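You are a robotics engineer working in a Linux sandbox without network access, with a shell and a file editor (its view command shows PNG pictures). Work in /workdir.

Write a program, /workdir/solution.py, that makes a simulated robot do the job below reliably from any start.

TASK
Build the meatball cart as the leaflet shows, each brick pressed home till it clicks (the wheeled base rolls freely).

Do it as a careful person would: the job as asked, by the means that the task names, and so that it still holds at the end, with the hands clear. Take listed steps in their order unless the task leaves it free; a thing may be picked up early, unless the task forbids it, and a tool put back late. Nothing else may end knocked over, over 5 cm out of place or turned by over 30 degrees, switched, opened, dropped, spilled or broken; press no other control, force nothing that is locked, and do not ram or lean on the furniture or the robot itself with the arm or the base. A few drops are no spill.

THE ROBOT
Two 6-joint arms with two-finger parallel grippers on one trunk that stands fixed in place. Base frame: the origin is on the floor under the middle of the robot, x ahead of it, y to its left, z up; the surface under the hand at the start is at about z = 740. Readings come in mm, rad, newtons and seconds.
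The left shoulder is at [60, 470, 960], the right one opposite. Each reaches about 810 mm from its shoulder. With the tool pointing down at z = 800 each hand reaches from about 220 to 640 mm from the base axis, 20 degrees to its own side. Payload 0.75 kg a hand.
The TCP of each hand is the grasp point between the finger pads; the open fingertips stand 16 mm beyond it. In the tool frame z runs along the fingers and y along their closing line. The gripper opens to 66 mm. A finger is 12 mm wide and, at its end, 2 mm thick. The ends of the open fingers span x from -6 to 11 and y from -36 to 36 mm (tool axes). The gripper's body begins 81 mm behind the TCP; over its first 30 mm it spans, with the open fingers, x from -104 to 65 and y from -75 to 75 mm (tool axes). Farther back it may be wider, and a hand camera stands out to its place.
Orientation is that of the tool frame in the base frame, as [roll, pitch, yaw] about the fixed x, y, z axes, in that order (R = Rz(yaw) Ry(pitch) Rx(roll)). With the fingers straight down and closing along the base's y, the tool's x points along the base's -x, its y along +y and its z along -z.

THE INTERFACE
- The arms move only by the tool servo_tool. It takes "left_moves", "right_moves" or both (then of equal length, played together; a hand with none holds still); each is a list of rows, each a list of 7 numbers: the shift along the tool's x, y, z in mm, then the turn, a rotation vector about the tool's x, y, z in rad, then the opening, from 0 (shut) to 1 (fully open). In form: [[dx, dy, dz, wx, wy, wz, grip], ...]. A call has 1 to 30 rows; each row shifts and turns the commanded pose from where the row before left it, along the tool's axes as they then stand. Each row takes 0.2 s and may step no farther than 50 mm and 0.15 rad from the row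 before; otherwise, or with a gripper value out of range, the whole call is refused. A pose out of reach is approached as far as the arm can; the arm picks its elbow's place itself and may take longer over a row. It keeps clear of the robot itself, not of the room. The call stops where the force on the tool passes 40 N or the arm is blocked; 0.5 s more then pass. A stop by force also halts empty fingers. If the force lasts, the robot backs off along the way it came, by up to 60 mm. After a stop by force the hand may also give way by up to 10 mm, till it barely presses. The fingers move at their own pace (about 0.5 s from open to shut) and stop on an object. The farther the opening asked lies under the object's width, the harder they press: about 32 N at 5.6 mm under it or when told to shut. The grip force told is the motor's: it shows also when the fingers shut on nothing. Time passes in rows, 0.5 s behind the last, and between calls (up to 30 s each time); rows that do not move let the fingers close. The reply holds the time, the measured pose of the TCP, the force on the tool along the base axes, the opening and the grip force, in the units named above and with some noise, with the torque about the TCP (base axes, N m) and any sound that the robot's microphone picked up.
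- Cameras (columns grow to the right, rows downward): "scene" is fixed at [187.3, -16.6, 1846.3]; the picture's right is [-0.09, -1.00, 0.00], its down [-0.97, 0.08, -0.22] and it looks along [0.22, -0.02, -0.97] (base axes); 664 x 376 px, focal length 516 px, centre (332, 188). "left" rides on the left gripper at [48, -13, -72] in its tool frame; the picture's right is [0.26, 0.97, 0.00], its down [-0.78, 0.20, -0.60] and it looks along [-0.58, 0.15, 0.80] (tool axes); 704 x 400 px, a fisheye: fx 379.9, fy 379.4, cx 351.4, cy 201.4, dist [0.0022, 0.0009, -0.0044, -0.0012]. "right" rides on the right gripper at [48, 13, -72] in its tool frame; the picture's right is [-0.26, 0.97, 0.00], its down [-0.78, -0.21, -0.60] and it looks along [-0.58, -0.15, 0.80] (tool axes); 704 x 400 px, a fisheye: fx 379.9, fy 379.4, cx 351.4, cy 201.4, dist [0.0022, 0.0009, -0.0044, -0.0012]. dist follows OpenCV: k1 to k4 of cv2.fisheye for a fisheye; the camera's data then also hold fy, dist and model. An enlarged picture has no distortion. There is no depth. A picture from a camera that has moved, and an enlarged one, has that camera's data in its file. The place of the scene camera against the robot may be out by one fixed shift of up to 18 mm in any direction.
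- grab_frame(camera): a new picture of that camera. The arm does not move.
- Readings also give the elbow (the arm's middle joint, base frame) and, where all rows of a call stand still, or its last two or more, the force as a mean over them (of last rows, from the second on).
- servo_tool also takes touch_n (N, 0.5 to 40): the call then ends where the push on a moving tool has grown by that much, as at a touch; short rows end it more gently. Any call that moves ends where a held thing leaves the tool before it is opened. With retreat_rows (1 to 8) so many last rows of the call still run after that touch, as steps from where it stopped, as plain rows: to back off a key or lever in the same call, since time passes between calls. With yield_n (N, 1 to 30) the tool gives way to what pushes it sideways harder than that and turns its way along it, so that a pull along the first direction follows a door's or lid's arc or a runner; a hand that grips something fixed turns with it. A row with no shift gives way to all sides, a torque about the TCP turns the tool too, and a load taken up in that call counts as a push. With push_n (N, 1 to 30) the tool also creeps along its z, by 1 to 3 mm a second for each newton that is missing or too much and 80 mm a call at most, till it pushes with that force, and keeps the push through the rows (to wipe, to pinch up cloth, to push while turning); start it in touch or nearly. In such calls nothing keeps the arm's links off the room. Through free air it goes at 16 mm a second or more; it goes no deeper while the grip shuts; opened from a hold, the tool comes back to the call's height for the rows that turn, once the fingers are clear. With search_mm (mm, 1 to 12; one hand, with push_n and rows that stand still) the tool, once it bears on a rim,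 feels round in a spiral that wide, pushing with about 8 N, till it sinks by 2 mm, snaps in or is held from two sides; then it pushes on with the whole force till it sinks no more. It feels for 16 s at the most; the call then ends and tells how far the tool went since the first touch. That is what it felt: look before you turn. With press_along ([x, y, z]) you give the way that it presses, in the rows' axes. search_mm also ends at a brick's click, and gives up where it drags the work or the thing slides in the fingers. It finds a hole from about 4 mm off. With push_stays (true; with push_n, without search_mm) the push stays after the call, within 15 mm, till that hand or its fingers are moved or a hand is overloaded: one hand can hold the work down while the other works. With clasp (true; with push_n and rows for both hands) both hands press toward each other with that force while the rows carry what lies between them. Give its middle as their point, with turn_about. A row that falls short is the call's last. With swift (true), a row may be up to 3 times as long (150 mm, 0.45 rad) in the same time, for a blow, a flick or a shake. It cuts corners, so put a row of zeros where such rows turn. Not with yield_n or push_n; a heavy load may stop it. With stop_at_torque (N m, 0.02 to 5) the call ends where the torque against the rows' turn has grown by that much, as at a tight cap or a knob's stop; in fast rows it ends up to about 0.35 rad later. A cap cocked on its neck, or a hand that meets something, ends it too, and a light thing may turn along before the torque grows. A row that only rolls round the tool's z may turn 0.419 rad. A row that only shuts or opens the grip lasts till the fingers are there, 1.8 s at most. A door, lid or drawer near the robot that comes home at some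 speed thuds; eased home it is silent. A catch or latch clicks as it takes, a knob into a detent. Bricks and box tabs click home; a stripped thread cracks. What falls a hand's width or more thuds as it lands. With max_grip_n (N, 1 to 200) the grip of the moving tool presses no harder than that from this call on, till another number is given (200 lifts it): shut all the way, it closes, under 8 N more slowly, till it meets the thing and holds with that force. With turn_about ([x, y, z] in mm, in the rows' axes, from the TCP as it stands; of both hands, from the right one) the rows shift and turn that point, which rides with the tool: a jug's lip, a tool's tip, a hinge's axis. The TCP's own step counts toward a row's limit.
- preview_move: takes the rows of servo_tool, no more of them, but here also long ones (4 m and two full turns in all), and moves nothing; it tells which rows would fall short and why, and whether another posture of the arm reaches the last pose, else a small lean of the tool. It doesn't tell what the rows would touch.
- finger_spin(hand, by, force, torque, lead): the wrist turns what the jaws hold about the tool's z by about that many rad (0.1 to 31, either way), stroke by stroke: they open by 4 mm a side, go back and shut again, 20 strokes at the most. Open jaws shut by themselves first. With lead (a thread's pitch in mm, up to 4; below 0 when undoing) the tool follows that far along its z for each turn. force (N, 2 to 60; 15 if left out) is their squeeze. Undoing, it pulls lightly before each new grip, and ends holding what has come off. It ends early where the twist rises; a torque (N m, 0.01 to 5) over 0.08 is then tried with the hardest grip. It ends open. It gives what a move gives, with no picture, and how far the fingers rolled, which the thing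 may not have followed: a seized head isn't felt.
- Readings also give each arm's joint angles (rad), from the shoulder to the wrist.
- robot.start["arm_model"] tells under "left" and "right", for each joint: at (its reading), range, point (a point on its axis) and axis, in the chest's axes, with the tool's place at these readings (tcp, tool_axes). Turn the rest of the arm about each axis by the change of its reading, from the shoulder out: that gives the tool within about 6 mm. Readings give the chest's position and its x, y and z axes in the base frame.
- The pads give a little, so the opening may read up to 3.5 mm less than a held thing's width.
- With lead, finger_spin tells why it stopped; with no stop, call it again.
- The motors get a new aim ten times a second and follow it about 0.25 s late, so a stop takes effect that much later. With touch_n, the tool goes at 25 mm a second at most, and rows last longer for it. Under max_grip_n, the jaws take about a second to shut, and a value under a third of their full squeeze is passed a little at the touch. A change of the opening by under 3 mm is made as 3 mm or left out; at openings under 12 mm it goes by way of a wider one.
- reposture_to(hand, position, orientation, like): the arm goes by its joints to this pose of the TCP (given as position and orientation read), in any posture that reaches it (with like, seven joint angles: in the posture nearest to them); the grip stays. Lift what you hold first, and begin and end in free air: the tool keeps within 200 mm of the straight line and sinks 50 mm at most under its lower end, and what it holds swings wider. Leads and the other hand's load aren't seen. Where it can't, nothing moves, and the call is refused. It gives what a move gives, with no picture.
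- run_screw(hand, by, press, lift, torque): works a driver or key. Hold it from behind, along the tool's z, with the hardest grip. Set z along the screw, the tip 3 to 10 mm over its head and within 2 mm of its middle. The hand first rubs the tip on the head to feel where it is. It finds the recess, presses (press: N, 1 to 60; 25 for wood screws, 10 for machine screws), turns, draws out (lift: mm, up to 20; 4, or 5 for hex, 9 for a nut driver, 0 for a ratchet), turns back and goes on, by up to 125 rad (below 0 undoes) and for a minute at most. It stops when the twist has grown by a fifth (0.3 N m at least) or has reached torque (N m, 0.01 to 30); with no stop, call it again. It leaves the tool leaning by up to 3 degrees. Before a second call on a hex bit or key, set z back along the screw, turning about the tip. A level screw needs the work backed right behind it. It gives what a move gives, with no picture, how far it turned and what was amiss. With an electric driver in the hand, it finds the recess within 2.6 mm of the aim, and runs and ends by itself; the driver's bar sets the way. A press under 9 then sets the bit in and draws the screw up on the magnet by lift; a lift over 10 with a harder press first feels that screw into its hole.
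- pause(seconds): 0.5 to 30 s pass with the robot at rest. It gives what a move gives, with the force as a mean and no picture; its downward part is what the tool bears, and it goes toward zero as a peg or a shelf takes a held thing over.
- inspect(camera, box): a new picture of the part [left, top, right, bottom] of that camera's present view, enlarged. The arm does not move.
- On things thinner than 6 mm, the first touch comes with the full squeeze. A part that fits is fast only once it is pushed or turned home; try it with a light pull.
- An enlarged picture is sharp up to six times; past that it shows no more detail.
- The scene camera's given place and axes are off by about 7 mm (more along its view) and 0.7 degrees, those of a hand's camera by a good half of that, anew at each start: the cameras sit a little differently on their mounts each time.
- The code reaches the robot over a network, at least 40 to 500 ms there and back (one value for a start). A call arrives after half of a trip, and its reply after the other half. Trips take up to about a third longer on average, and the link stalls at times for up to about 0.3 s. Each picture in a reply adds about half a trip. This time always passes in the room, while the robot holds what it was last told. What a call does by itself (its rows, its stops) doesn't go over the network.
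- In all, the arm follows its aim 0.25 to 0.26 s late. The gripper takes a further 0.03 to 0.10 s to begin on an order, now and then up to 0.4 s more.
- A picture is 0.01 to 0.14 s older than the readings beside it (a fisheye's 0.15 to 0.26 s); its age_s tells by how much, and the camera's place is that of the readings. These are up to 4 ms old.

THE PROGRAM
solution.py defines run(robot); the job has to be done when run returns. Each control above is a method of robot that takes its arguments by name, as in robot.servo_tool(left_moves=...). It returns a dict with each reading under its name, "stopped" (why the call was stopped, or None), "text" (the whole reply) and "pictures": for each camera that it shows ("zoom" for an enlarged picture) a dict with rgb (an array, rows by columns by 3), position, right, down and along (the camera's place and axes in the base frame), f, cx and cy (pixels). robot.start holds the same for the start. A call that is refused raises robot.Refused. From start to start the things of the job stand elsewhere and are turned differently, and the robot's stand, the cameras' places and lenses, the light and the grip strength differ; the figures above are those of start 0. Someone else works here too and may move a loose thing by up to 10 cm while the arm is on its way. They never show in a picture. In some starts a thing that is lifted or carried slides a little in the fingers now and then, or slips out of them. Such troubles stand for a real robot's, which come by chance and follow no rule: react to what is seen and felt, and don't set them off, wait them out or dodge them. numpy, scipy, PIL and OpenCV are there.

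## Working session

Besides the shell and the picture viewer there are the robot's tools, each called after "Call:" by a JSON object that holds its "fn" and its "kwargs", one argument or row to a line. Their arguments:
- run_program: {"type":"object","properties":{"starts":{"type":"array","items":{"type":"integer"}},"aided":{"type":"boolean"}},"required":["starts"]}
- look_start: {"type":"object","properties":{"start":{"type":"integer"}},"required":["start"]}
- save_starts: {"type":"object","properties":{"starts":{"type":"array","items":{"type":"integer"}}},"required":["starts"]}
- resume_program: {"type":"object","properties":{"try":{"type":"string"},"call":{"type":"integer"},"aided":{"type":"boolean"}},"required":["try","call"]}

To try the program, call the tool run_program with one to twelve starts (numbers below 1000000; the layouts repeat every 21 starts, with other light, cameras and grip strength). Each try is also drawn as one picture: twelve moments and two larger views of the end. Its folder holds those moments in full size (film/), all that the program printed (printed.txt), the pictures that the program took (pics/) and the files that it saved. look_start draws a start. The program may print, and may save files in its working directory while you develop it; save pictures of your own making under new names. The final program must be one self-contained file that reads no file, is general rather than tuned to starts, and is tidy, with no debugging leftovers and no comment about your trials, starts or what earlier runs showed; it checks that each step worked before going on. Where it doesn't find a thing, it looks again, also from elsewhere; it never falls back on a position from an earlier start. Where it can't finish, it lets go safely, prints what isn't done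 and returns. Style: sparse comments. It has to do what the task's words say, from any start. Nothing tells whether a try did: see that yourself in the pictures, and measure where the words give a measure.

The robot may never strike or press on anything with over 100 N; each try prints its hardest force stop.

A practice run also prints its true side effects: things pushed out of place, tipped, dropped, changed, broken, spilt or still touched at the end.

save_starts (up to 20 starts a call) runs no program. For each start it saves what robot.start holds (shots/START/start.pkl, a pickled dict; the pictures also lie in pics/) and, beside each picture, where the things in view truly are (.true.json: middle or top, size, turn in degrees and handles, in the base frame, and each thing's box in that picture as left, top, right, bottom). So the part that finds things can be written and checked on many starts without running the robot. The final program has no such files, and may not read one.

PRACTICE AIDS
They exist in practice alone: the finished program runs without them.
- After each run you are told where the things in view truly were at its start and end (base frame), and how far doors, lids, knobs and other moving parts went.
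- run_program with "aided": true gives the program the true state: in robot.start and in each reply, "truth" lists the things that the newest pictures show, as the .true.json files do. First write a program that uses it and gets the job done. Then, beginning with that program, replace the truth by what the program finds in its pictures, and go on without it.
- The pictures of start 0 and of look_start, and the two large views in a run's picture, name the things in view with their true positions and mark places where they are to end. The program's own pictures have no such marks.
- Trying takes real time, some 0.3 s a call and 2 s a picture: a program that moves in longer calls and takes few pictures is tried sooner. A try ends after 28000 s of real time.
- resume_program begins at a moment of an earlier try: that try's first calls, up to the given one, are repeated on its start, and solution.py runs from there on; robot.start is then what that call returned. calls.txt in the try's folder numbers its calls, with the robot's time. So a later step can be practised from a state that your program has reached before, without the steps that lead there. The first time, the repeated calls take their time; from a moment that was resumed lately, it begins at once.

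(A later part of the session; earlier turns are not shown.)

```bash
cd /workdir && wc -l src/*.py && cat src/9_job.py
```

```text
   102 src/1_geom.py
   241 src/2_shapes.py
   146 src/3_vision.py
   245 src/4_find.py
   140 src/5_arm.py
   265 src/6_hand.py
   348 src/7_scene.py
   303 src/8_plan.py
   681 src/9_job.py
  2471 total


# ---------------------------------------------------------------- the job

def lookouts(radius, height, tilt, azimuths):
    return [(azimuth, radius, height, 0, tilt, 0) for azimuth in azimuths]


# For the left arm; the right one's are mirrored.
PARK = (0.3, 333, 1050, 0, 0.44, 0)
SURVEY = lookouts(333, 1050, 0.44, (0.3, -0.12, -0.54, -0.92, -1.25)) + lookouts(450, 1020, 0.28, (-0.85, -0.5, -0.1))
SECOND_LOOKS = (lookouts(280, 1050, 0.5, (0.1, -0.33, -0.73, -1.1))
                + lookouts(420, 1030, 0.33, (-1.05, -0.68, -0.3, 0.15)))


def thumb_spots(kind, place):
    """Where a part on the cart can be pressed without tipping the cart over an axle."""
    offsets = {WINDOW: (), SLOPE: (-14,), ROOF: (0, -43, 43)}.get(kind, (0,))
    return [apply(place, (x, 0, kind.height)).clip((-43, -99, 0), (43, 99, 999)) for x in offsets]


class Stuck(Exception):
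    """The job cannot go on."""


class Seat:
    """A held part's place on the cart, with the neighbours that it has to slide down."""

    def __init__(self, hand, cart, place):
        self.hand, self.cart, self.place, self.kind = hand, cart, place, hand.load
        self.hold, self.clicks = hand.hold, hand.clicks
        self.misses, self.bias = [], np.zeros(3)
        blocks = np.array([block for block in cart.kind.blocks if block[6] > place[2, 3] + STUD_H + 1]).reshape(-1, 7)
        foot = apply(place, self.kind.shape.points[self.kind.shape.kinds == FOOT])
        self.gate, self.aside = STUD_H, np.zeros(3)
        for way in (EX, -EX, EY, -EY):
            met = block_gaps(foot - 2 * way, blocks).min(0) < 0
            if met.any():
                self.gate = max(self.gate, blocks[met, 6].max() - place[2, 3])
                self.aside += way
        self.hops, self.rise = (6, 10) if self.gate < 10 or self.aside[0] else (6, 6) if self.aside[1] else (2, 4)
        # Beside one neighbour the part comes in at a slant and rolls the cart a little, which lines the two up.
        radial = unit((cart.pose[:3, 3] - hand.arm.shoulder) * (1, 1, 0))
        self.slant = 0.35 * radial * np.sign(radial @ cart.pose[:3, :3] @ self.aside)
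        self.sill = self.gate if self.gate < 10 else STUD_H  # the height at which it may first touch something
        self.hover = 12.0 if self.aside[0] else self.sill + (2.8 if self.kind.nx > 1 else 3.8)
        # The windows stand outside the axles, where a hard push tips the cart.
        most = 13 if self.kind is WINDOW else 29 if self.kind.height > PLATE else 22
        self.light_push = min(max(16, 8 + 2.6 * self.kind.nx * self.kind.ny), most)
        self.hard_push = 24 if self.kind is WINDOW else 36
        # They, and the big round parts that a push turns in the fingers, are pushed only from below this height.
        big_round = self.kind.form == "round" and self.kind.nx > 1
        self.perch = STUD_H - 0.75 if self.kind is WINDOW else STUD_H - 0.4 if big_round else np.inf

    @property
    def clicked(self):
        return self.hand.clicks > self.clicks

    def over(self, height):
        """The fingertips' pose that holds the part so high on the way to its place."""
        way = EZ * height + self.slant * (np.clip(height, 2, self.gate + 12) - STUD_H)
        aimed = shift(*self.bias - self.aside * (1.5, 0.1, 0)) @ self.place
        return shift(*way) @ self.cart.pose @ aimed @ inv(self.hand.hold)

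    def offset(self):
        """The part's shift and turn from its place, in the cart's axes."""
        return gap_between(self.place, inv(self.cart.pose) @ self.hand.tips @ self.hand.hold)

    def measure(self, pic):
        """The offset of a part that touches the cart, as one picture shows it."""
        held, grid = self.hand.fingers @ self.hand.hold, np.arange(-4.5, 4.6, 1.5)
        T = held @ inv(shift(z=3) @ self.place)
        poses = T @ pose_grid(list(itertools.product(grid, grid, grid[1:-1])), [EZ * 0])
        fit = search(pic, self.cart.kind.shape, T, poses, self.hand.blockers(pic), spread(3, 3, 2, 0.05, 0.05, 0.03), 4)
        note("  seen", gap_between(self.place, inv(fit.T) @ held) * DEG, round(fit.support, 2), round(fit.count))  # dbg
        return gap_between(self.place, inv(fit.T) @ held) if fit.support > 0.5 else np.full(6, np.inf)

    def came_along(self, before, after):
        """Whether the cart, or one of its parts, has kept its place in the picture while the hand rose."""
        T, free = self.hand.fingers @ self.hand.hold @ inv(self.place), np.ones(after.size[::-1] // SHRINK, bool)
        for shape, at in self.hand.blockers(after):
            free &= ~swell(silhouette(after, shape.solids(), at), 5)
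        a, b = (np.dstack(pic.slopes(3.0))[::SHRINK, ::SHRINK] for pic in (before, after))

        def likeness(mask):
            return unit(a[mask].ravel()) @ unit(b[mask].ravel())

        whole = silhouette(after, self.cart.kind.bulk, T) & free
        note("  along", round(likeness(whole), 2), whole.sum())  # dbg
        for corners in self.cart.kind.bulk[::-1]:
            mask = silhouette(after, [corners], T) & free
            free &= ~mask
            if mask.sum() > 1000 and likeness(mask) > 0.93:
                return True
        return likeness(whole) > 0.55

    def learn(self, offset):
        """Aims the next landing against what the earlier ones were off by."""
        self.perch += 0.05
        if np.hypot(*offset[:2]) < 4:
            self.misses.append(((offset[:3] - self.bias) * (1, 1, 0)).clip(-1.8, 1.8))
            self.bias = -np.sum(self.misses[-4:], 0) / (len(self.misses[-4:]) + 1)

    def roll_along(self):
        """A cart that the part bears on has followed the hand."""
        self.cart.pose = self.cart.pose @ shift(self.offset()[0])


class Job:
    def __init__(self, robot):
        self.hands = [Hand(robot, side) for side in ("left", "right")]
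        self.scene = Scene(self.hands)
        self.planner = Planner(self.scene)
        self.built = 0  # how many of the leaflet's parts are on the cart
        self.tows = 0
        self.despaired = set()  # kinds that a search has not found

    @property
    def loose(self):
        """How many of the parts on the cart have still to click."""
        return self.built - sum(hand.clicks for hand in self.hands)

    def set_built(self, cart, count):
        self.built, cart.kind = count, cart_with(count)
        self.scene.stock = [cart.kind] + STOCK[count + 1:]

    def lookout(self, hand, place):
        return hand.arm.from_polar(hand.arm.at_ease(np.array(place) * (hand.outward, 1, 1, 1, 1, 1)))

    def steady(self, hand):
        if hand.adrift:
            hand.glide(shift(z=35 * (hand.tips[2, 3] < TABLE + 230)) @ hand.tips)
            hand.anchor()

    def travel(self, hand, goal, still=2, grip=None):
        """Goes to a pose over whatever is in between; the other hand makes room first."""
        self.steady(hand)
        hand.grip = hand.grip if grip is None else grip
        way = self.scene.route(hand, goal, 14)
        path = [X for v, w in zip(way, way[1:]) if np.abs((v - w) * (300, 1, 1, 100, 100, 100)).max() > 0.5
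                for X in eased(lambda t: hand.arm.from_polar(v + (w - v) * t), 35 if hand.load else 45)] or [goal]
        other = self.hands[hand is self.hands[0]]
        if min(apart(X, other.tips) for X in path) < 340 and apart(other.tips, self.lookout(other, PARK)) > 30:
            self.park(other)
        hand.follow(path, still)
        if np.linalg.norm((hand.tips - goal)[:3, 3]) > 7.5:  # the commanded pose is not what it is taken to be
            hand.adrift = True
            self.steady(hand)
            hand.glide(goal, still=still)
            note("  anchored", gap_between(goal, hand.tips)[:3])  # dbg

    def park(self, hand):
        self.steady(hand)
        way = self.scene.route(hand, self.lookout(hand, PARK), 14)
        hand.follow([X for v, w in zip(way, way[1:]) if np.abs(v - w).max() > 0.01
                     for X in eased(lambda t: hand.arm.from_polar(v + (w - v) * t), 45)])

    def survey(self):
        shots = []
        for hand in self.hands:
            hand.grip = OPEN
            hand.anchor()
            self.park(hand)
        for hand in self.hands:
            pics = []
            for place in SURVEY:
                self.travel(hand, self.lookout(hand, place))
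                pics.append(hand.picture())
            hand.find_fingers(pics)
            shots += [(hand, pic) for pic in pics]
        trace("shots", shots)  # dbg
        self.scene.learn(shots)
        return True

    def look(self, hand, focus=None, pic=None, **search):
        fits = self.scene.study(hand, pic or hand.inspect(), focus, **search)
        note("  look", focus.kind.name if focus else "", (round(fits[focus].support, 2), round(fits[focus].count)) if focus in fits else "not seen" if focus else "")  # dbg
        return focus in fits

    def vantage(self, hand, point, distance, roll=0.0):
        """A pose from which the hand's camera sees a point, or None."""
        camera, azimuth = inv(hand.fingers), np.arctan2(*(point - hand.arm.shoulder)[1::-1])
        for tilt in (0.35, 0.15, 0.55, -0.05, -0.25):
            R = rot(EZ * azimuth) @ rot(EY * tilt) @ DOWN @ rot(EZ * roll)
            X = pose(R, point - R @ apply(camera, (0, -0.1 * distance, distance)))
            if hand.arm.reaches(X) and self.scene.clearance(apply(X, hand.outline()), self.scene.blocks()) > 20:
                return X

    def glance(self, point, roll, **search):
        """Looks at a point with the nearer hand that can, and returns that hand."""
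        for hand in sorted(self.hands, key=lambda hand: np.linalg.norm(point - hand.arm.shoulder)):
            X = self.vantage(hand, point, 240, roll)
            if X is not None:
                self.travel(hand, X, grip=OPEN)
                self.look(hand, **search)
                return hand

    def confirm(self, part):
        """Looks from other sides for a part that did not show, and forgets it if it still does not."""
        for roll in (0.0, 1.2, -1.2):
            if part in self.scene.parts and part.unseen:
                self.glance(part.pose[:3, 3], roll, focus=part)
        if part in self.scene.parts and part.unseen:
            self.scene.remove(part)

    def search(self, kind):
        """Looks for a missing part round where it was last, then over the whole table."""
        scene = self.scene
        if kind in scene.last_seen:
            middle = level(scene.last_seen[kind])[:3, 3] + 20 * EZ
            ring = [(middle + 110 * way, 0.0) for way in circle(5)]
            for point, roll in [(middle, 0.0), (middle, 1.3), (middle, -1.3), *ring]:
                if kind in scene.missing():
                    self.glance(point, roll, sought=kind, around=point)
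        for place, hand in itertools.product(SECOND_LOOKS + SURVEY, self.hands):
            if kind in scene.missing():
                self.travel(hand, self.lookout(hand, place))
                self.look(hand, sought=kind)
        if kind in scene.missing():
            self.despaired.add(kind)

    def locate(self, *needed):
        """Accounts for all parts. Returns those of the kinds needed."""
        scene = self.scene
        for part in list(scene.parts):
            self.confirm(part)
        for kind in scene.missing():
            if kind not in self.despaired or kind in needed and not scene.of_kind(kind):
                self.search(kind)
        for kind in needed:
            if not scene.of_kind(kind):
                raise Stuck(f"the {kind.name} is nowhere to be seen")
        return [scene.of_kind(kind) for kind in needed]

    def rise_over(self, part, X):
        """How far to lift the hand from a part, so that its camera sees the part well."""
        return max(TABLE + 55 - X[2, 3], part.blocks[:, 6].max() + 7 - X[2, 3], 24)

    def pick(self, move):
        hand, part, grasp, planned = move.hand, move.part, move.grasp, move.part.pose
        note("pick", part.kind.name, hand.side, part.pose[:2, 3].round(), "cost", round(move.cost), "tilt", grasp.tilt, "off", grasp.offset, "z", grasp.pose[2, 3].round(1), "open", move.opening, "STUDS" * grasp.on_studs, "ASTRAY" * int(part.astray))  # dbg
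        part.misses.append(planned @ grasp.pose)
        self.travel(hand, shift(z=self.rise_over(part, planned @ grasp.pose)) @ planned @ grasp.pose, grip=move.opening)
        if not self.look(hand, part):
            raise Trouble(f"the {part.kind.name} was not where it had been")
        if apart(planned, part.pose) > 15 or self.planner.take(hand, part, grasp).cost >= NO_WAY:
            raise Trouble(f"the {part.kind.name} needs another grip")
        self.straddle(hand, part, grasp)
        part.unseen = True
        hand.close_on(part.kind, part.pose, grasp)
        self.scene.remove(part)
        note("  shut", hand.opening, hand.reply[hand.side + "_grip_force"])  # dbg
        hand.glide(shift(z=20) @ hand.tips, still=1)
        self.look(hand)

    def straddle(self, hand, part, grasp):
        """Lowers the open fingers round a part."""
        gap, X = (hand.grip - grasp.width) / 2, part.pose @ grasp.pose
        up, corner = unit(EZ - X[2, 1] * X[:3, 1]), 5 * abs(X[2, 0])
        upright = pose(X[:3, :3].T @ np.c_[np.cross(X[:3, 1], up), X[:3, 1], up])
        above = max(((apply(part.pose, part.kind.corners) - X[:3, 3]) @ up).max() + 3 + corner / 2, 5)
        grounded = int(grasp.on_studs or X[2, 3] < TABLE + 1 + corner)
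        near = (0.8, 0.8, 1.5) if grasp.on_studs else (1.5, 0.25 + 0.2 * gap, 1.5)

        def goal(height, across=0.0):
            return shift(*up * (height - grounded)) @ part.pose @ grasp.pose @ shift(0, across)

        for across in (0, 0, 0.8, -0.8, 1.6, -1.6):
            if gap < 4 or hand.tips[2, 3] < goal(above)[2, 3]:
                hand.glide(goal(above), still=1)
                seen, eye = self.look(hand, part), (hand.tips @ inv(hand.fingers))[:3, 3]
                if not seen and not (part in self.scene.parts and self.scene.hides(part, eye)):
                    break
                hand.settle(goal(above, across), near, upright)
                hand.sink(goal(0, across))
            else:
                hand.glide(goal(0), 8, still=1)
            for n in range(5):
                x, y, z = (inv(goal(0, across) @ upright) @ hand.tips @ upright)[:3, 3]
                note("  at", np.array([x, y, z]), hand.force.round())  # dbg
                if z > 3.5 and (hand.force[2] > 7 or n or gap < 4):
                    break
                if abs(x) < 1.5 + n / 2 and abs(y) < 2.5 and -1 - n / 4 - grounded < z < 1.8 + n / 4:
                    return
                hand.retrim(0.7, shift(z=z * (hand.force[2] > 8)) @ goal(0, across))
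                hand.sink(goal(0, across), 8)
< truncated lines 298-363 >
...3], hand.force[2], "CLICK" * seat.clicked)  # dbg
            seat.roll_along()
            if seat.clicked:
                break
            if not self.sits(seat):
                return False
        return True

    def sits(self, seat):
        """Whether a part that has not clicked has gone onto its studs; if not, it is lifted again."""
        hand = seat.hand
        offset = seat.measure(hand.inspect())
        if seat.kind.nx == 1 and abs(offset[2] - STUD_H) < 2.2:
            hand.deepen(offset[2] - STUD_H)
            offset = seat.measure(hand.pic)
        deep = offset[2] < (3.2 if seat.offset()[2] < 2.1 else 2.2)
        square = np.hypot(*offset[:2]) < (2.2 if deep else 0.45) and np.hypot(*offset[3:5]) < 0.1
        if square and offset[2] < min(4, seat.perch + 0.1) or self.lift_off(seat, hand.pic):
            return True
        seat.learn(offset)
        self.scene.loosen(seat.cart, 3)
        self.watch(seat, hand.pic)
        return False

    def lift_off(self, seat, before):
        """Lifts a part off the studs. Tells if it is on them after all, and then sets the cart down again."""
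        hand = seat.hand
        hand.relax()
        if seat.clicked:
            return True
        trim = hand.trim  # it holds for the next landing too
        hand.glide(seat.over(max(seat.hover + 4, seat.offset()[2] + 8)), 8, still=1)
        hand.trim = trim
        if hand.clicks == seat.clicks and not seat.came_along(before, hand.picture()):
            hand.inspect(hand.pic)
            return False
        note("  CAME UP")  # dbg
        hand.glide(seat.over(0.5), 5, still=1)
        return True

    def engage(self, seat):
        """Brings a held part onto its studs."""
        hand = seat.hand
        self.travel(hand, seat.over(seat.cart.kind.height + STUD_H + 14 - seat.place[2, 3]))
        self.watch(seat)
        hand.glide(seat.over(seat.gate + 4), 8, still=1)
        self.watch(seat)
        strayed = self.strayed(seat.cart)
        for _ in range(16):
            X = seat.over(0)
            if not hand.arm.reaches(X) or self.planner.room(X, hand.grasp.width + 2, self.scene.blocks()) < 0.3:
                raise Trouble(f"the {seat.kind.name} cannot be pressed on as it is held")
            if abs(self.strayed(seat.cart) - strayed) > 45:
                raise Trouble("the cart is rolling away")
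            if seat.offset()[2] > seat.gate - 2 > 10:
                self.thread(seat)
            if self.land(seat):
                return
        raise Trouble(f"the {seat.kind.name} does not find its studs")

    def press_home(self, seat):
        """Presses a part that has clicked a little harder, so that it is right home."""
        hand = seat.hand
        hand.bear(min(hand.force[2] + 4 * min(seat.kind.ny, 2), seat.hard_push, 30), seat.over(-4)[2, 3])
        note("  home", seat.offset()[:3], hand.force[2])  # dbg
        if hand.holding:
            seat.roll_along()
            if seat.kind.ny > 1:
                self.roll_back(seat)

    def touch(self, hand, cart, spot):
        """Sets the shut fingertips on a spot of the cart. Returns their pose there, or None if it is out of reach."""
        T = None if cart.unseen else self.planner.thumb_pose(hand, cart, spot)
        if T is not None:
            self.travel(hand, shift(z=STUD_H + 20) @ cart.pose @ T, still=3, grip=0.0)
            hand.settle(shift(z=STUD_H + 7) @ cart.pose @ T, (1.2, 1.2, 2))
            hand.sink(cart.pose @ T)
        return T

    def withdraw(self, hand, cart):
        hand.relax()
        hand.glide(shift(z=25) @ hand.tips, 8, still=1)
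        self.scene.loosen(cart, 3)
        self.look(hand, cart)

    def thumb(self, hand, cart, spot, blow):
        """Presses on a spot of the cart with the shut fingertips; the last push is harder by a blow (N)."""
        clicks, T = hand.clicks, self.touch(hand, cart, spot)
        if T is None:
            return
        floor = (cart.pose @ T)[2, 3] - 4
        hand.bear(38, floor)
        if hand.clicks > clicks:
            hand.bear(hand.force[2] + 6, floor)
        elif hand.force[2] > 20 and blow:
            hand.lean(blow)
        note("  thumb", spot, gap_between(cart.pose @ T, hand.tips)[:3], hand.force, "CLICK" * (hand.clicks - clicks))  # dbg
        self.withdraw(hand, cart)

    def spots(self, near):
        """Where the cart can be pressed, the nearest to a point of it first."""
        spots = [spot for _, kind, place in LEAFLET[:self.built] for spot in thumb_spots(kind, place)]
        return sorted(spots or [DECK * EZ], key=lambda spot: np.linalg.norm(spot - near))

    def secure(self, hand, cart, near):
        """Presses on the cart's parts till all that came loose have clicked again."""
        for spot in self.spots(near):
            if self.loose > 0:
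                self.confirm(cart)
                self.thumb(hand, cart, spot, 0)

    def strayed(self, cart):
        """How far the cart has to roll to be back at its site."""
        return (inv(cart.pose) @ self.planner.site)[0, 3]

    def tow(self, hand, cart):
        """Rolls the cart back to its site under the shut fingertips. Tells if they could get at it."""
        for spot in self.spots(cart.kind.height * EZ):
            T, way = self.touch(hand, cart, spot), shift(self.strayed(cart))
            if T is not None:
                note("tow", spot, way[0, 3], gap_between(cart.pose @ T, hand.tips)[:3], hand.force)  # dbg
                hand.bear(9, (cart.pose @ T)[2, 3] - 2)
                start = shift(z=-4) @ hand.tips
                hand.follow(eased(lambda t: between(start, cart.pose @ way @ inv(cart.pose) @ start, t), 4), still=1)
                cart.pose = cart.pose @ way
                note("  towed", gap_between(cart.pose @ T, hand.tips)[:3], hand.force)  # dbg
                self.withdraw(hand, cart)
                note("  left", self.strayed(cart))  # dbg
                return True

    def roll_back(self, seat):
        """Rolls a cart that has strayed back to its site, by the part just pressed on."""
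        way = self.strayed(seat.cart)
        if abs(way) > 18:
            note("  roll back", way)  # dbg
            seat.hand.relax()
            with contextlib.suppress(Trouble):
                seat.hand.glide(seat.cart.pose @ shift(way) @ inv(seat.cart.pose) @ seat.hand.tips, 4, still=1)
            seat.roll_along()

    def mount(self, hand, cart, place):
        seat, pops = Seat(hand, cart, place), hand.pops
        note("mount", seat.kind.name, "gate", round(seat.gate, 1), seat.aside, "roll", hand.arm.joints(seat.over(0))[5].round(2))  # dbg
        checkpoint(self, locals())  # dbg
        try:
            self.engage(seat)
        except Trouble:
            near = hand.holding and cart in self.scene.parts and seat.offset()[2] < 25
            if near and not seat.clicked:
                hand.relax()
            if not (seat.clicked or near and self.lift_off(seat, hand.picture())):
                raise
            if not seat.clicked:
                hand.bear(seat.hard_push, seat.over(-1.5)[2, 3])
        if seat.clicked and hand.holding and seat.kind is not WINDOW:
            self.press_home(seat)
        self.set_built(cart, self.built + 1)
        self.scene.loosen(cart, 3)
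        with contextlib.suppress(Trouble):
            self.release(hand, 2, 30)
            self.look(hand, cart)
        for blow, spot in itertools.product((8, 15, 22), thumb_spots(seat.kind, place)):
            if not seat.clicked or blow == 8 and (seat.kind is COUNTER or self.loose > 0):
                with contextlib.suppress(Trouble):
                    self.thumb(hand, cart, spot, blow * (not seat.clicked))
        if not seat.clicked and self.has_fallen(place):
            raise Trouble(f"the {seat.kind.name} has come off")
        if hand.pops > pops:
            self.secure(hand, cart, place[:3, 3])

    def has_fallen(self, place):
        """Whether the cart looks as it did before the last part went on; that part is then missing again."""
        (cart, *_), = self.locate(self.scene.stock[0])
        hand = self.glance((cart.pose @ place)[:3, 3], 0.0, focus=cart)
        if not hand or cart.unseen:
            return False
        view = self.scene.view(hand, hand.pic)
        without, whole = (view.agreement(cart_with(self.built + n), inv(view.camera) @ cart.pose) for n in (-1, 0))
        note("  there?", whole - without)  # dbg
        if without > whole + 30:
            self.scene.last_seen[STOCK[self.built]] = cart.pose @ place
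            self.set_built(cart, self.built - 1)
            return True

    def shift_part(self, move):
        if not move:
            raise Trouble("there is no way to take a part")
        self.pick(move)
        self.put_down(move.hand, move.goal)

    def clearing(self, W, depth):
        """A move for a part that has fallen, or that lies deeper than that in the berth of a cart at W."""
        parts, inside = self.planner.in_the_way(W[None, :3, 3])
        order = sorted(zip(parts, inside[0]), key=lambda pair: -pair[1] - pair[0].pose[2, 3])
        return next(filter(None, (self.planner.rescue(part) for part, by in order
                                  if (part.astray or by > depth) and len(part.misses) < 4)), None)

    def set_up(self):
        """Brings the base to a place where one hand can reach all of it."""
        (base, *_), = self.locate(BASE)
        move = self.planner.choose_site(base)
        first = self.clearing(move.goal, 0) if move else self.planner.rescue(base) or self.planner.way_for(base)
        self.shift_part(first or move)
        return not first

    def add(self, count):
        """Does the next thing towards a cart with that many parts on. Tells whether it has them."""
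        if self.built >= count:
            return True
        planner, (_, kind, place) = self.planner, LEAFLET[self.built]
        (cart, *_), parts = self.locate(self.scene.stock[0], kind)
        move = self.clearing(cart.pose, 20)
        if not move and min(len(part.misses) for part in parts) >= 4:
            del parts[0].misses[0]
            move = planner.thin_out(parts[0], parts[0].pose)
        if move:
            return self.shift_part(move)
        if abs(self.strayed(cart)) > 25 and self.tows < 8 and self.tow(planner.builder, cart):
            self.tows += 1
            return False
        for hand in sorted(self.hands, key=lambda hand: hand is not planner.builder):
            if seatings := planner.seatings(hand, cart, kind, place):
                planner.builder = hand
                break
        else:
            raise Stuck("the cart is out of reach")
        move = best(planner.direct(hand, part, seatings) for part in parts)
        if move:
            self.pick(move)
            self.mount(hand, cart, move.goal)
            return True

        def judge(part, W):
            cost = planner.direct(hand, part, seatings, W).cost
            nearer = apart(W, shift(*hand.arm.shoulder)) < apart(part.pose, shift(*hand.arm.shoulder)) - 30
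            return min(25.0, cost - seatings[0][0].cost - seatings[0][1]) if cost < NO_WAY or nearer else NO_WAY

        move = best(planner.transfer(part, functools.partial(judge, part)) for part in parts)
        for part in [] if move else parts:
            part.unseen = True
            self.confirm(part)
        self.shift_part(move or best(map(planner.way_for, self.scene.of_kind(kind))))

    def check(self):
        """Looks the cart over, and presses again if a part is still loose."""
        (cart, *_), = self.locate(self.scene.stock[0])
        self.secure(self.planner.builder, cart, cart.kind.height * EZ)
        return True

    def stow(self, hand):
        """Sets a held part down on the nearest free spot, or else where it was taken."""
        part = Part(hand.load, level(hand.tips @ hand.hold))
        move = self.planner.rescue(part, [Move(0.0, hand, part, Grasp(inv(hand.hold), hand.grasp.width), None)])
        try:
            self.put_down(hand, move.goal if move else hand.taken @ hand.hold)
        except Trouble:
            if hand.load and hand.reply["stopped"]:  # it has come down on something, and is left there
                self.scene.last_seen[hand.load] = hand.tips
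                self.release(hand, 3.5, 40)
            raise

    def recover(self):
        """Gets both hands empty and into free air."""
        for hand in self.hands:
            if hand.load and not hand.holding:
                note("LOST", hand.load.name, hand.opening, hand.tips[:3, 3])  # dbg
                self.scene.last_seen[hand.load], hand.load = hand.tips, None
            if hand.grip == 0 and not hand.load and hand.opening > 3:
                hand.set_grip(min(hand.opening + 6, OPEN))
            if hand.tips[2, 3] < TABLE + 50:
                hand.glide(shift(z=45) @ hand.tips)
            if hand.load:
                self.stow(hand)

    def persist(self, action, *args):
        """Repeats an action till it says that it is done, with a fresh start after each trouble."""
        troubled, reason = False, "too many tries"
        for _ in range(20):
            try:
                if troubled:
                    self.recover()
                troubled = False
                if action(*args):
                    return
            except (Trouble, ValueError, cv2.error) as trouble:
                note("TROUBLE", trouble)  # dbg
                if not isinstance(trouble, Trouble): import traceback; note("BUG", traceback.format_exc())  # dbg
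                troubled, reason = True, trouble
        raise Stuck(reason)

    def build(self):
        self.persist(self.survey)
        note("missing", [kind.name for kind in self.scene.missing()])  # dbg
        self.persist(self.set_up)
        self.assemble()

    def assemble(self):
        for count in range(self.built + 1, len(LEAFLET) + 1):
            checkpoint(self)  # dbg
            self.persist(self.add, count)
            note("DONE", count - 1, STOCK[count].name, "loose", self.loose, "cpu", round(time.process_time()))  # dbg
        self.persist(self.check)

    def retire(self):
        """Lets go of everything and takes both hands away."""
        self.recover()
        for hand in self.hands:
            self.park(hand)
        return True

    def report(self):
        for step, kind, _ in LEAFLET[self.built:]:
            print(f"Not done: the {kind.name} of step {step}.")
        if self.loose > 0:
            print(f"Not done: {self.loose} of the parts came loose and did not click again.")
        elif self.built == len(LEAFLET):
            print("The cart is built, and every part has clicked.")


def run(robot):
    job = Job(robot)
    try:
        job.build()
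    except Stuck as reason:
        print(f"Stopping: {reason}.")
    try:
        job.persist(job.retire)
    except Stuck as reason:
        print(f"Not done: the hands are not clear, as {reason}.")
    job.report()
```

```bash
cd /workdir && sed -n 292,368p src/9_job.py
```

```text
        hand.set_grip(min(hand.grasp.width + 2 * min(gap, hand.grasp.gaps[0]), OPEN))
        hand.glide(shift(z=rise) @ hand.tips, 8, still=1)

    def put_down(self, hand, W):
        kind = hand.load
        note("put", kind.name, W[:2, 3].round(), round(tilt_of(W), 2))  # dbg
        self.travel(hand, shift(z=25) @ W @ inv(hand.hold))
        hand.refit(hand.picture())
        self.look(hand, pic=hand.pic)
        if self.scene.clearance(apply(W, np.vstack([kind.sole, kind.bulk[0]])), self.scene.blocks()) < 3:
            raise Trouble(f"the place for the {kind.name} is taken")
        hand.glide(shift(z=-2) @ W @ inv(hand.hold), 8)
        part = self.scene.add(kind, hand.tips @ hand.hold)
        note("  down", gap_between(hand.tips @ hand.hold, W) * DEG, hand.force)  # dbg
        if tilt_of(W) > 0.1:
            part.pose = settled(kind, hand.tips @ hand.hold)
        part.unseen = True
        self.release(hand, 3.5, self.rise_over(part, hand.tips))
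        self.look(hand, part)

    def watch(self, seat, pic=None):
        if not self.look(seat.hand, seat.cart, pic):
            raise Trouble("the cart is not where it was")
        if np.linalg.norm(gap_between(seat.hold, seat.hand.hold)[3:]) > 0.1:
            raise Trouble(f"the {seat.kind.name} has turned in the fingers")

    def thread(self, seat):
        """Lowers a part past the tall neighbours that stand close to its place."""
        hand, near = seat.hand, np.array([0.5, 0.6, 1.4]) + np.abs(seat.aside)
        for _ in range(10):
            hand.settle(seat.over(seat.gate + 3), near, hand.hold, slant=seat.slant)
            hand.sink(seat.over(seat.gate - 5))
            self.scene.loosen(seat.cart, 2)
            self.watch(seat)
            note("  thread", seat.offset() * DEG, hand.force.round())  # dbg
            if seat.offset()[2] < seat.gate - 2.5 and np.linalg.norm(seat.offset()[3:5]) < 0.035:
                return
            hand.glide(seat.over(seat.gate + 7), 8, still=1)
            self.watch(seat)
        raise Trouble(f"the {seat.kind.name} does not pass its neighbours")

    def land(self, seat):
        """Sets a part on its studs and presses. Tells whether it has gone onto them; if not, it is lifted again."""
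        hand = seat.hand
        free = hand.settle(seat.over(seat.hover), (0.6, 0.6, 1.3), hand.hold, seat.hops, seat.rise, seat.slant)
        height = seat.offset()[2]
        on_neighbour = height > seat.gate - 3 > seat.hover or not free and apart(seat.over(height), hand.tips) > 2
        if on_neighbour:
            hand.glide(seat.over(seat.gate + 7), 8, still=1)
            self.watch(seat)
            return False
        hand.sink(seat.over(seat.sill - 3.7))
        perched = seat.offset()[2] > seat.perch
        for force, floor in ((0 if perched else seat.light_push, -2), (seat.hard_push, -1.5)):
            first = seat.offset(), hand.force  # dbg
            if force and not seat.clicked:
                hand.bear(force, seat.over(floor)[2, 3])
            note("  land" if floor == -2 else "  hard", first[0][:3], first[1][2], "->", seat.offset()[:3], hand.force[2], "CLICK" * seat.clicked)  # dbg
            if not seat.clicked:  # no click must fall into the time of a picture, which brings no sound
                hand.lean(-max(hand.force[2] / 2, 4))
                note("  eased", seat.offset()[:3], hand.force[2], "CLICK" * seat.clicked)  # dbg
            seat.roll_along()
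            if seat.clicked:
                break
            if not self.sits(seat):
                return False
        return True

    def sits(self, seat):
        """Whether a part that has not clicked has gone onto its studs; if not, it is lifted again."""
        hand = seat.hand
        offset = seat.measure(hand.inspect())
        if seat.kind.nx == 1 and abs(offset[2] - STUD_H) < 2.2:
            hand.deepen(offset[2] - STUD_H)
            offset = seat.measure(hand.pic)
        deep = offset[2] < (3.2 if seat.offset()[2] < 2.1 else 2.2)
        square = np.hypot(*offset[:2]) < (2.2 if deep else 0.45) and np.hypot(*offset[3:5]) < 0.1
```

```bash
cd /workdir && cat src/6_hand.py
```

```text
# ---------------------------------------------------------------- moving a hand

# How far the aim of each joint leads its reading at rest, and by how much friction widens that.
SAG = np.array([0, -16, -11.5, 0, 4, 0]) * 1e-3
FRICTION = np.array([2.7, 12, 8, 2.5, 5, 2.5]) * 1e-3
# How far the aims of shoulder and elbow have to lead for each N mm of load.
GIVE = np.array([0, 1 / 230, 1 / 200, 0, 0, 0]) * 1e-3
JOINTS, PITCHING = np.arange(6), np.array([0, 1, 1, 0, 1, 0])


class Trouble(Exception):
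    """Something went otherwise than planned; the step is taken up again."""


def rows_needed(A, B, step, turn):
    gap = gap_between(A, B)
    return max(np.linalg.norm(gap[:3]) / step, np.linalg.norm(gap[3:]) / turn)


def eased(curve, step):
    """Poses along a curve that start and end gently, at most step mm apart."""
    probes = [curve(t) for t in np.linspace(0, 1, 7)]
    n = int(np.ceil(6 * max(rows_needed(A, B, step, 0.13) for A, B in zip(probes, probes[1:])))) + 2
    pace = np.minimum(np.minimum(np.arange(n) + 1.5, np.arange(n)[::-1] + 0.6), 2.4)
    return [curve(t) for t in np.cumsum(pace) / pace.sum()]


class Hand:
    def __init__(self, robot, side):
        self.robot, self.side, self.reply = robot, side, robot.start
        self.outward = 1 if side == "left" else -1
        self.arm = Arm(robot.start["arm_model"][side], np.array(robot.start["chest position"]))
        self.leads = np.array([SAG - FRICTION, SAG + FRICTION])
        self.aim, self.grip, self.adrift = self.q, self.opening, True
        self.goal, self.trim = self.q, SAG  # the joint angles last gone for, and the lead that their aim had
        self.mounts = []
        self.fingers = None  # the fingertips in the camera's frame
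        self.load, self.hold = None, None  # the kind of part held, and its pose in the fingertips' frame
        self.grasp, self.taken = None, None  # how and where it was taken
        self.gripped = None  # its pose after the last slide
        self.clicks, self.pops = 0, 0  # bricks heard to go home and stay so, and bricks heard to come loose
        self.pic = None

    @property
    def read(self):
        turn = Rotation.from_euler("xyz", self.reply[self.side + "_orientation"])
        return pose(turn.as_matrix(), self.reply[self.side + "_position"])

    @property
    def q(self):
        return self.arm.angles(self.read)

    @property
    def tips(self):
        return self.arm.tips(self.q)

    @property
    def opening(self):
        return self.reply[self.side + "_opening"]

    @property
    def force(self):
        return np.array(self.reply[self.side + "_contact_force"])

    def ask(self, call, **arguments):
        try:
            reply = getattr(self.robot, call)(**arguments)
        except self.robot.Refused as refusal:
            self.aim, self.adrift = self.q, True
            raise Trouble(refusal) from refusal
        heard = str(reply.get("heard"))
        self.clicks += heard.count("click") - heard.count("pop")
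        self.pops += heard.count("pop")
        return reply

    def play(self, aims):
        """Sends the hand through joint aims, one row each where the rows allow it."""
        rows, here = [], self.arm.chain(self.aim)[0]
        for aim in aims:
            n = int(rows_needed(here, self.arm.chain(aim)[0], 48, 0.143)) + 1
            for q in np.linspace(self.aim, aim, n + (n > 1) + 1)[1:]:
                there = self.arm.chain(q)[0]
                rows.append([*twist(inv(here) @ there).tolist(), float(np.clip(self.grip / OPEN, 0, 1))])
                here = there
            self.aim = aim
        for first in range(0, len(rows), 30):
            self.reply = self.ask("servo_tool", **{self.side + "_moves": rows[first:first + 30]})
            trace("step", self.side, self.aim, self.q, self.tips, self.force, self.opening)  # dbg
            slipped = self.load and self.grip == 0 and not self.holding
            if self.reply["stopped"] or slipped and first + 30 < len(rows):
                self.aim, self.adrift = self.q, True
                raise Trouble(self.reply["stopped"] or "the grip is lost")
        if np.abs(self.aim - self.q).max() > 0.15:
            self.aim, self.adrift = self.q, True
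            raise Trouble("the arm does not follow")
        if rows and slipped:
            raise Trouble("the grip is lost")

    def anchor(self):
        """Makes the commanded pose known again; needs free air."""
        T = self.arm.chain(self.q + SAG)[0]
        self.reply = self.ask("reposture_to", hand=self.side, position=T[:3, 3].tolist(),
                              orientation=Rotation.from_matrix(T[:3, :3]).as_euler("xyz").tolist(),
                              like=list(self.reply[self.side + "_joint angles"]))
        self.aim, self.adrift = self.arm.angles(T), False

    def follow(self, path, still=0):
        """Takes the fingertips through poses, each joint's aim leading it by what its friction takes."""
        qs = np.array([self.q] + [self.arm.joints(X) for X in path])
        lead, aims, run = (self.aim - qs[0]).clip(*self.leads), [], np.zeros(6)
        for q, change in zip(qs[1:], np.diff(qs, axis=0)):
            run = np.where(run * change < 0, 0, run) + change
            lead = np.where(np.abs(run) > 0.002, self.leads[(run > 0).astype(int), JOINTS], lead)
            aims.append(q + lead)
        self.goal, self.trim = qs[-1], lead
        self.play(aims + aims[-1:] * still)
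        trace("lead", self.side, self.q, run, lead, self.aim - self.q, gap_between(self.tips, path[-1]), still)  # dbg
        learned = (np.abs(run) > 0.02) * 0.4 * (self.aim - self.q - lead).clip(-0.008, 0.008)
        self.leads[(run > 0).astype(int), JOINTS] += learned * (not self.adrift)
        self.leads = np.sort(self.leads, axis=0)

    def glide(self, X, step=12.0, still=0):
        start = self.tips
        self.follow(eased(lambda t: between(start, X, t), step), still)

    def sink(self, X, rise=0.0, slant=0.0):
        """Comes down on a pose in one sweep, with the lead learned so far; may first rise to start afresh."""
        start, self.goal, aims = self.goal, self.arm.joints(X), []
        if rise:
            start = self.arm.joints(shift(*rise * (EZ + slant)) @ X)
            band = np.diff(self.leads, axis=0)[0] * np.sign(start - self.goal) * PITCHING
            aims = [start + self.trim + band] * 3 + [start + self.trim]
        rows = int(np.linalg.norm((self.arm.tips(start) - X)[:3, 3]) / 3.5) + 1
        self.play([*aims, *np.linspace(start, self.goal, rows + 1)[1:] + self.trim, self.goal + self.trim])

    def retrim(self, gain, X):
        self.trim = self.trim + gain * (self.arm.joints(X) - self.q)

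    def settle(self, X, near, at=np.eye(4), hops=6, rise=10.0, slant=0.0):
        """Hops onto a pose until a frame on the hand is near it, axis by axis (mm). Tells if the way was free."""
        for n in range(hops):
            self.sink(X, rise, slant)
            if self.force[2] > 12 and self.tips[2, 3] > X[2, 3] + 1.5:
                note("  bump", gap_between(X, self.tips)[:3], self.force)  # dbg
                return False
            self.retrim(max(0.8 - 0.3 * n, 0.3), X)
            miss = inv(X @ at) @ self.tips @ at
            if (np.abs(miss[:3, 3]) < np.array(near) * (1 + n / hops)).all() and abs(yaw_of(miss)) < 0.008:
                break
        trace("settled", n, miss[:3, 3])  # dbg
        return True

    def lean(self, newtons):
        """Presses down by about that much more; a stop by force just ends it."""
        down = -self.arm.levers(self.q, self.tips[:3, 3])[2, 6:12] * GIVE
        with contextlib.suppress(Trouble):
            self.play([self.aim + down * newtons * part for part in (0.5, 1)])
            if np.linalg.norm(self.force) > 39:  # near its limit the robot may drop the push without telling of a stop
                self.play([self.aim - down * 4])
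                if self.force[2] < 20:
                    self.aim, self.adrift = self.q, True

    def bear(self, force, floor):
        """Pushes down harder and harder, till something clicks, the force is reached or the fingertips are too low."""
        clicks = self.clicks
        for _ in range(12):
            spare = min(force - self.force[2], 37 - np.linalg.norm(self.force))
            if self.clicks > clicks or spare < 1 or self.tips[2, 3] < floor or self.reply["stopped"]:
                break
            self.lean(min(spare, 6))

        self.grip = opening
        self.play([self.aim])

    def picture(self):
        pic = self.pic = Picture(self.ask("inspect", camera=self.side, box=[150, 0, 550, 400])["pictures"]["zoom"])
        self.mounts.append(twist(inv(self.read) @ pic.T))
        pic.q = self.arm.angles(pic.T @ inv(from_twist(np.median(self.mounts, 0))))
        pic.opening = self.opening
        pic.call = trace("call")  # dbg
        return pic

    def inspect(self, pic=None):
        """A picture, from which the hold on the load is brought up to date."""
        pic = pic or self.picture()
        if self.load and not (self.holding and self.refit(pic)):
            raise Trouble(f"the {self.load.name} is not seen in the fingers")
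        return pic

    def find_fingers(self, pics):
        """Learns from the fingers' outline how the camera sits on the hand."""
        shape, grid = finger_shape(pics[0].opening), np.arange(-13.5, 13.6, 1.5)
        shape.planes = []
        told = inv(from_twist(np.median(self.mounts, 0))) @ TIPS
        poses, doubt = told @ pose_grid(list(itertools.product(grid, repeat=3)), [EZ * 0]), spread(9, 9, 9, *[0.01] * 3)
        best = max((search(pic, shape, told, poses, (), doubt, 4) for pic in pics[:3]), key=lambda fit: fit.support)
        fits = [refine(pic, shape, best.T, (), told, doubt) for pic in pics]
        fits = sorted(fits, key=lambda fit: -fit.support)[:4]
        self.fingers = told @ from_twist(np.mean([twist(inv(told) @ fit.T) for fit in fits], 0))
        note("fingers", self.side, [round(f.support, 2) for f in fits], twist(inv(told) @ self.fingers)[:3], np.std([f.T[:3, 3] for f in fits], 0))  # dbg

    def relax(self):
        with contextlib.suppress(Trouble):
            self.play([self.q + self.leads.mean(0)])

    def close_on(self, kind, W, grasp):
        """Shuts the fingers on a part at pose W; the pads centre and square it."""
        off = twist(inv(W @ grasp.pose) @ self.tips) * (1, 0, 1, 0, 1, grasp.spins)
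        self.set_grip(0.0)
        self.grasp = grasp
        if not self.holding:
            raise Trouble(f"the fingers shut to {self.opening} mm on the {kind.name}")
        self.load, self.taken = kind, self.tips
        self.hold = self.gripped = inv(grasp.pose @ from_twist(off))

    @property
    def holding(self):
        return self.grip == 0 and -4.5 < self.opening - self.grasp.width < 1.5

    def refit(self, pic):
        """Measures how the load sits between the fingers, where it may have slid. Tells if it was seen."""
        shape, blockers = self.load.shape, [(finger_shape(pic.opening), self.fingers)]
        axes, spin = both_axes(self.hold[:3, :3]), 0.06 if self.grasp.spins else 0.015
        T = self.fingers @ self.gripped
        fit = refine(pic, shape, T, blockers, T, axes.T @ spread(1.0, 0.5, 0.5, 0.015, 0.015, spin) @ axes)
        slides = [(x, 0, z) for x in np.arange(-9, 9.1, 1.5) for z in np.arange(-6, 12.1, 1.5)]
        poses = self.fingers @ pose_grid(slides, np.outer(np.arange(-6, 7) * 0.06, EY)) @ self.gripped
        slid = search(pic, shape, T, poses, blockers, axes.T @ spread(3, 0.5, 3, 0.015, 0.1, spin) @ axes, 3)
        note("  held", round(fit.support, 2), round(fit.count), twist(inv(self.fingers) @ fit.T @ inv(self.gripped)) * DEG, "| slid", round(slid.support, 2), twist(inv(self.fingers) @ slid.T @ inv(self.gripped)) * DEG if slid.support > fit.support + 0.04 else "")  # dbg
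        if slid.support > max(0.5, fit.support + 0.1):
            note("  SLID", twist(inv(self.fingers) @ slid.T @ inv(self.gripped)) * DEG)  # dbg
            fit, self.gripped = slid, inv(self.fingers) @ slid.T
        trace("held", pic.call, self.load.name, fit.T, fit.support)  # dbg
        if fit.support > 0.45:
            self.hold = inv(self.fingers) @ fit.T
            if self.load.nx == 1 and unit(fit.T[:3, 3]) @ fit.T[:3, 2] < -0.5:
                self.check_stud(pic, fit, blockers)
        return fit.support > 0.45

    def check_stud(self, pic, fit, blockers):
        """A 1x1 round brick that has fallen may have been stood up on its stud."""
        shape, doubt = self.load.shape.lying(pose(DOWN)), spread(1, 1, 1, 0.02, 0.02, 0.02)
        starts = [shift(*unit(fit.T[:3, 3]) * depth) @ fit.T @ pose(DOWN, BRICK * EZ) for depth in (-3, 0, 3)]
        other = max((refine(pic, shape, T, blockers, T, doubt) for T in starts), key=lambda each: each.support)
        if other.support > fit.support + 0.11:
            self.hold = self.gripped = inv(self.fingers) @ other.T
            raise Trouble(f"the {self.load.name} is upside down")

    def deepen(self, by):
        """Moves the hold along the camera's line of sight, where the picture of a small part tells little."""
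        ray = self.hold[:3, 3] - inv(self.fingers)[:3, 3]
        change = shift(*ray * (by, 0, by) / ray[2])
        self.hold, self.gripped = change @ self.hold, change @ self.gripped

    def blockers(self, pic):
        held = [(self.load.shape, self.fingers @ self.hold)] if self.load else []
        return [(finger_shape(pic.opening), self.fingers)] + held

    def outline(self):
        """Points on the hand and its load, in the fingertips' frame."""
        held = [apply(self.hold, points) for points in (self.load.sole, self.load.bulk[0])] if self.load else []
        return np.vstack([hand_points(round(self.opening, 1)), *held])
```

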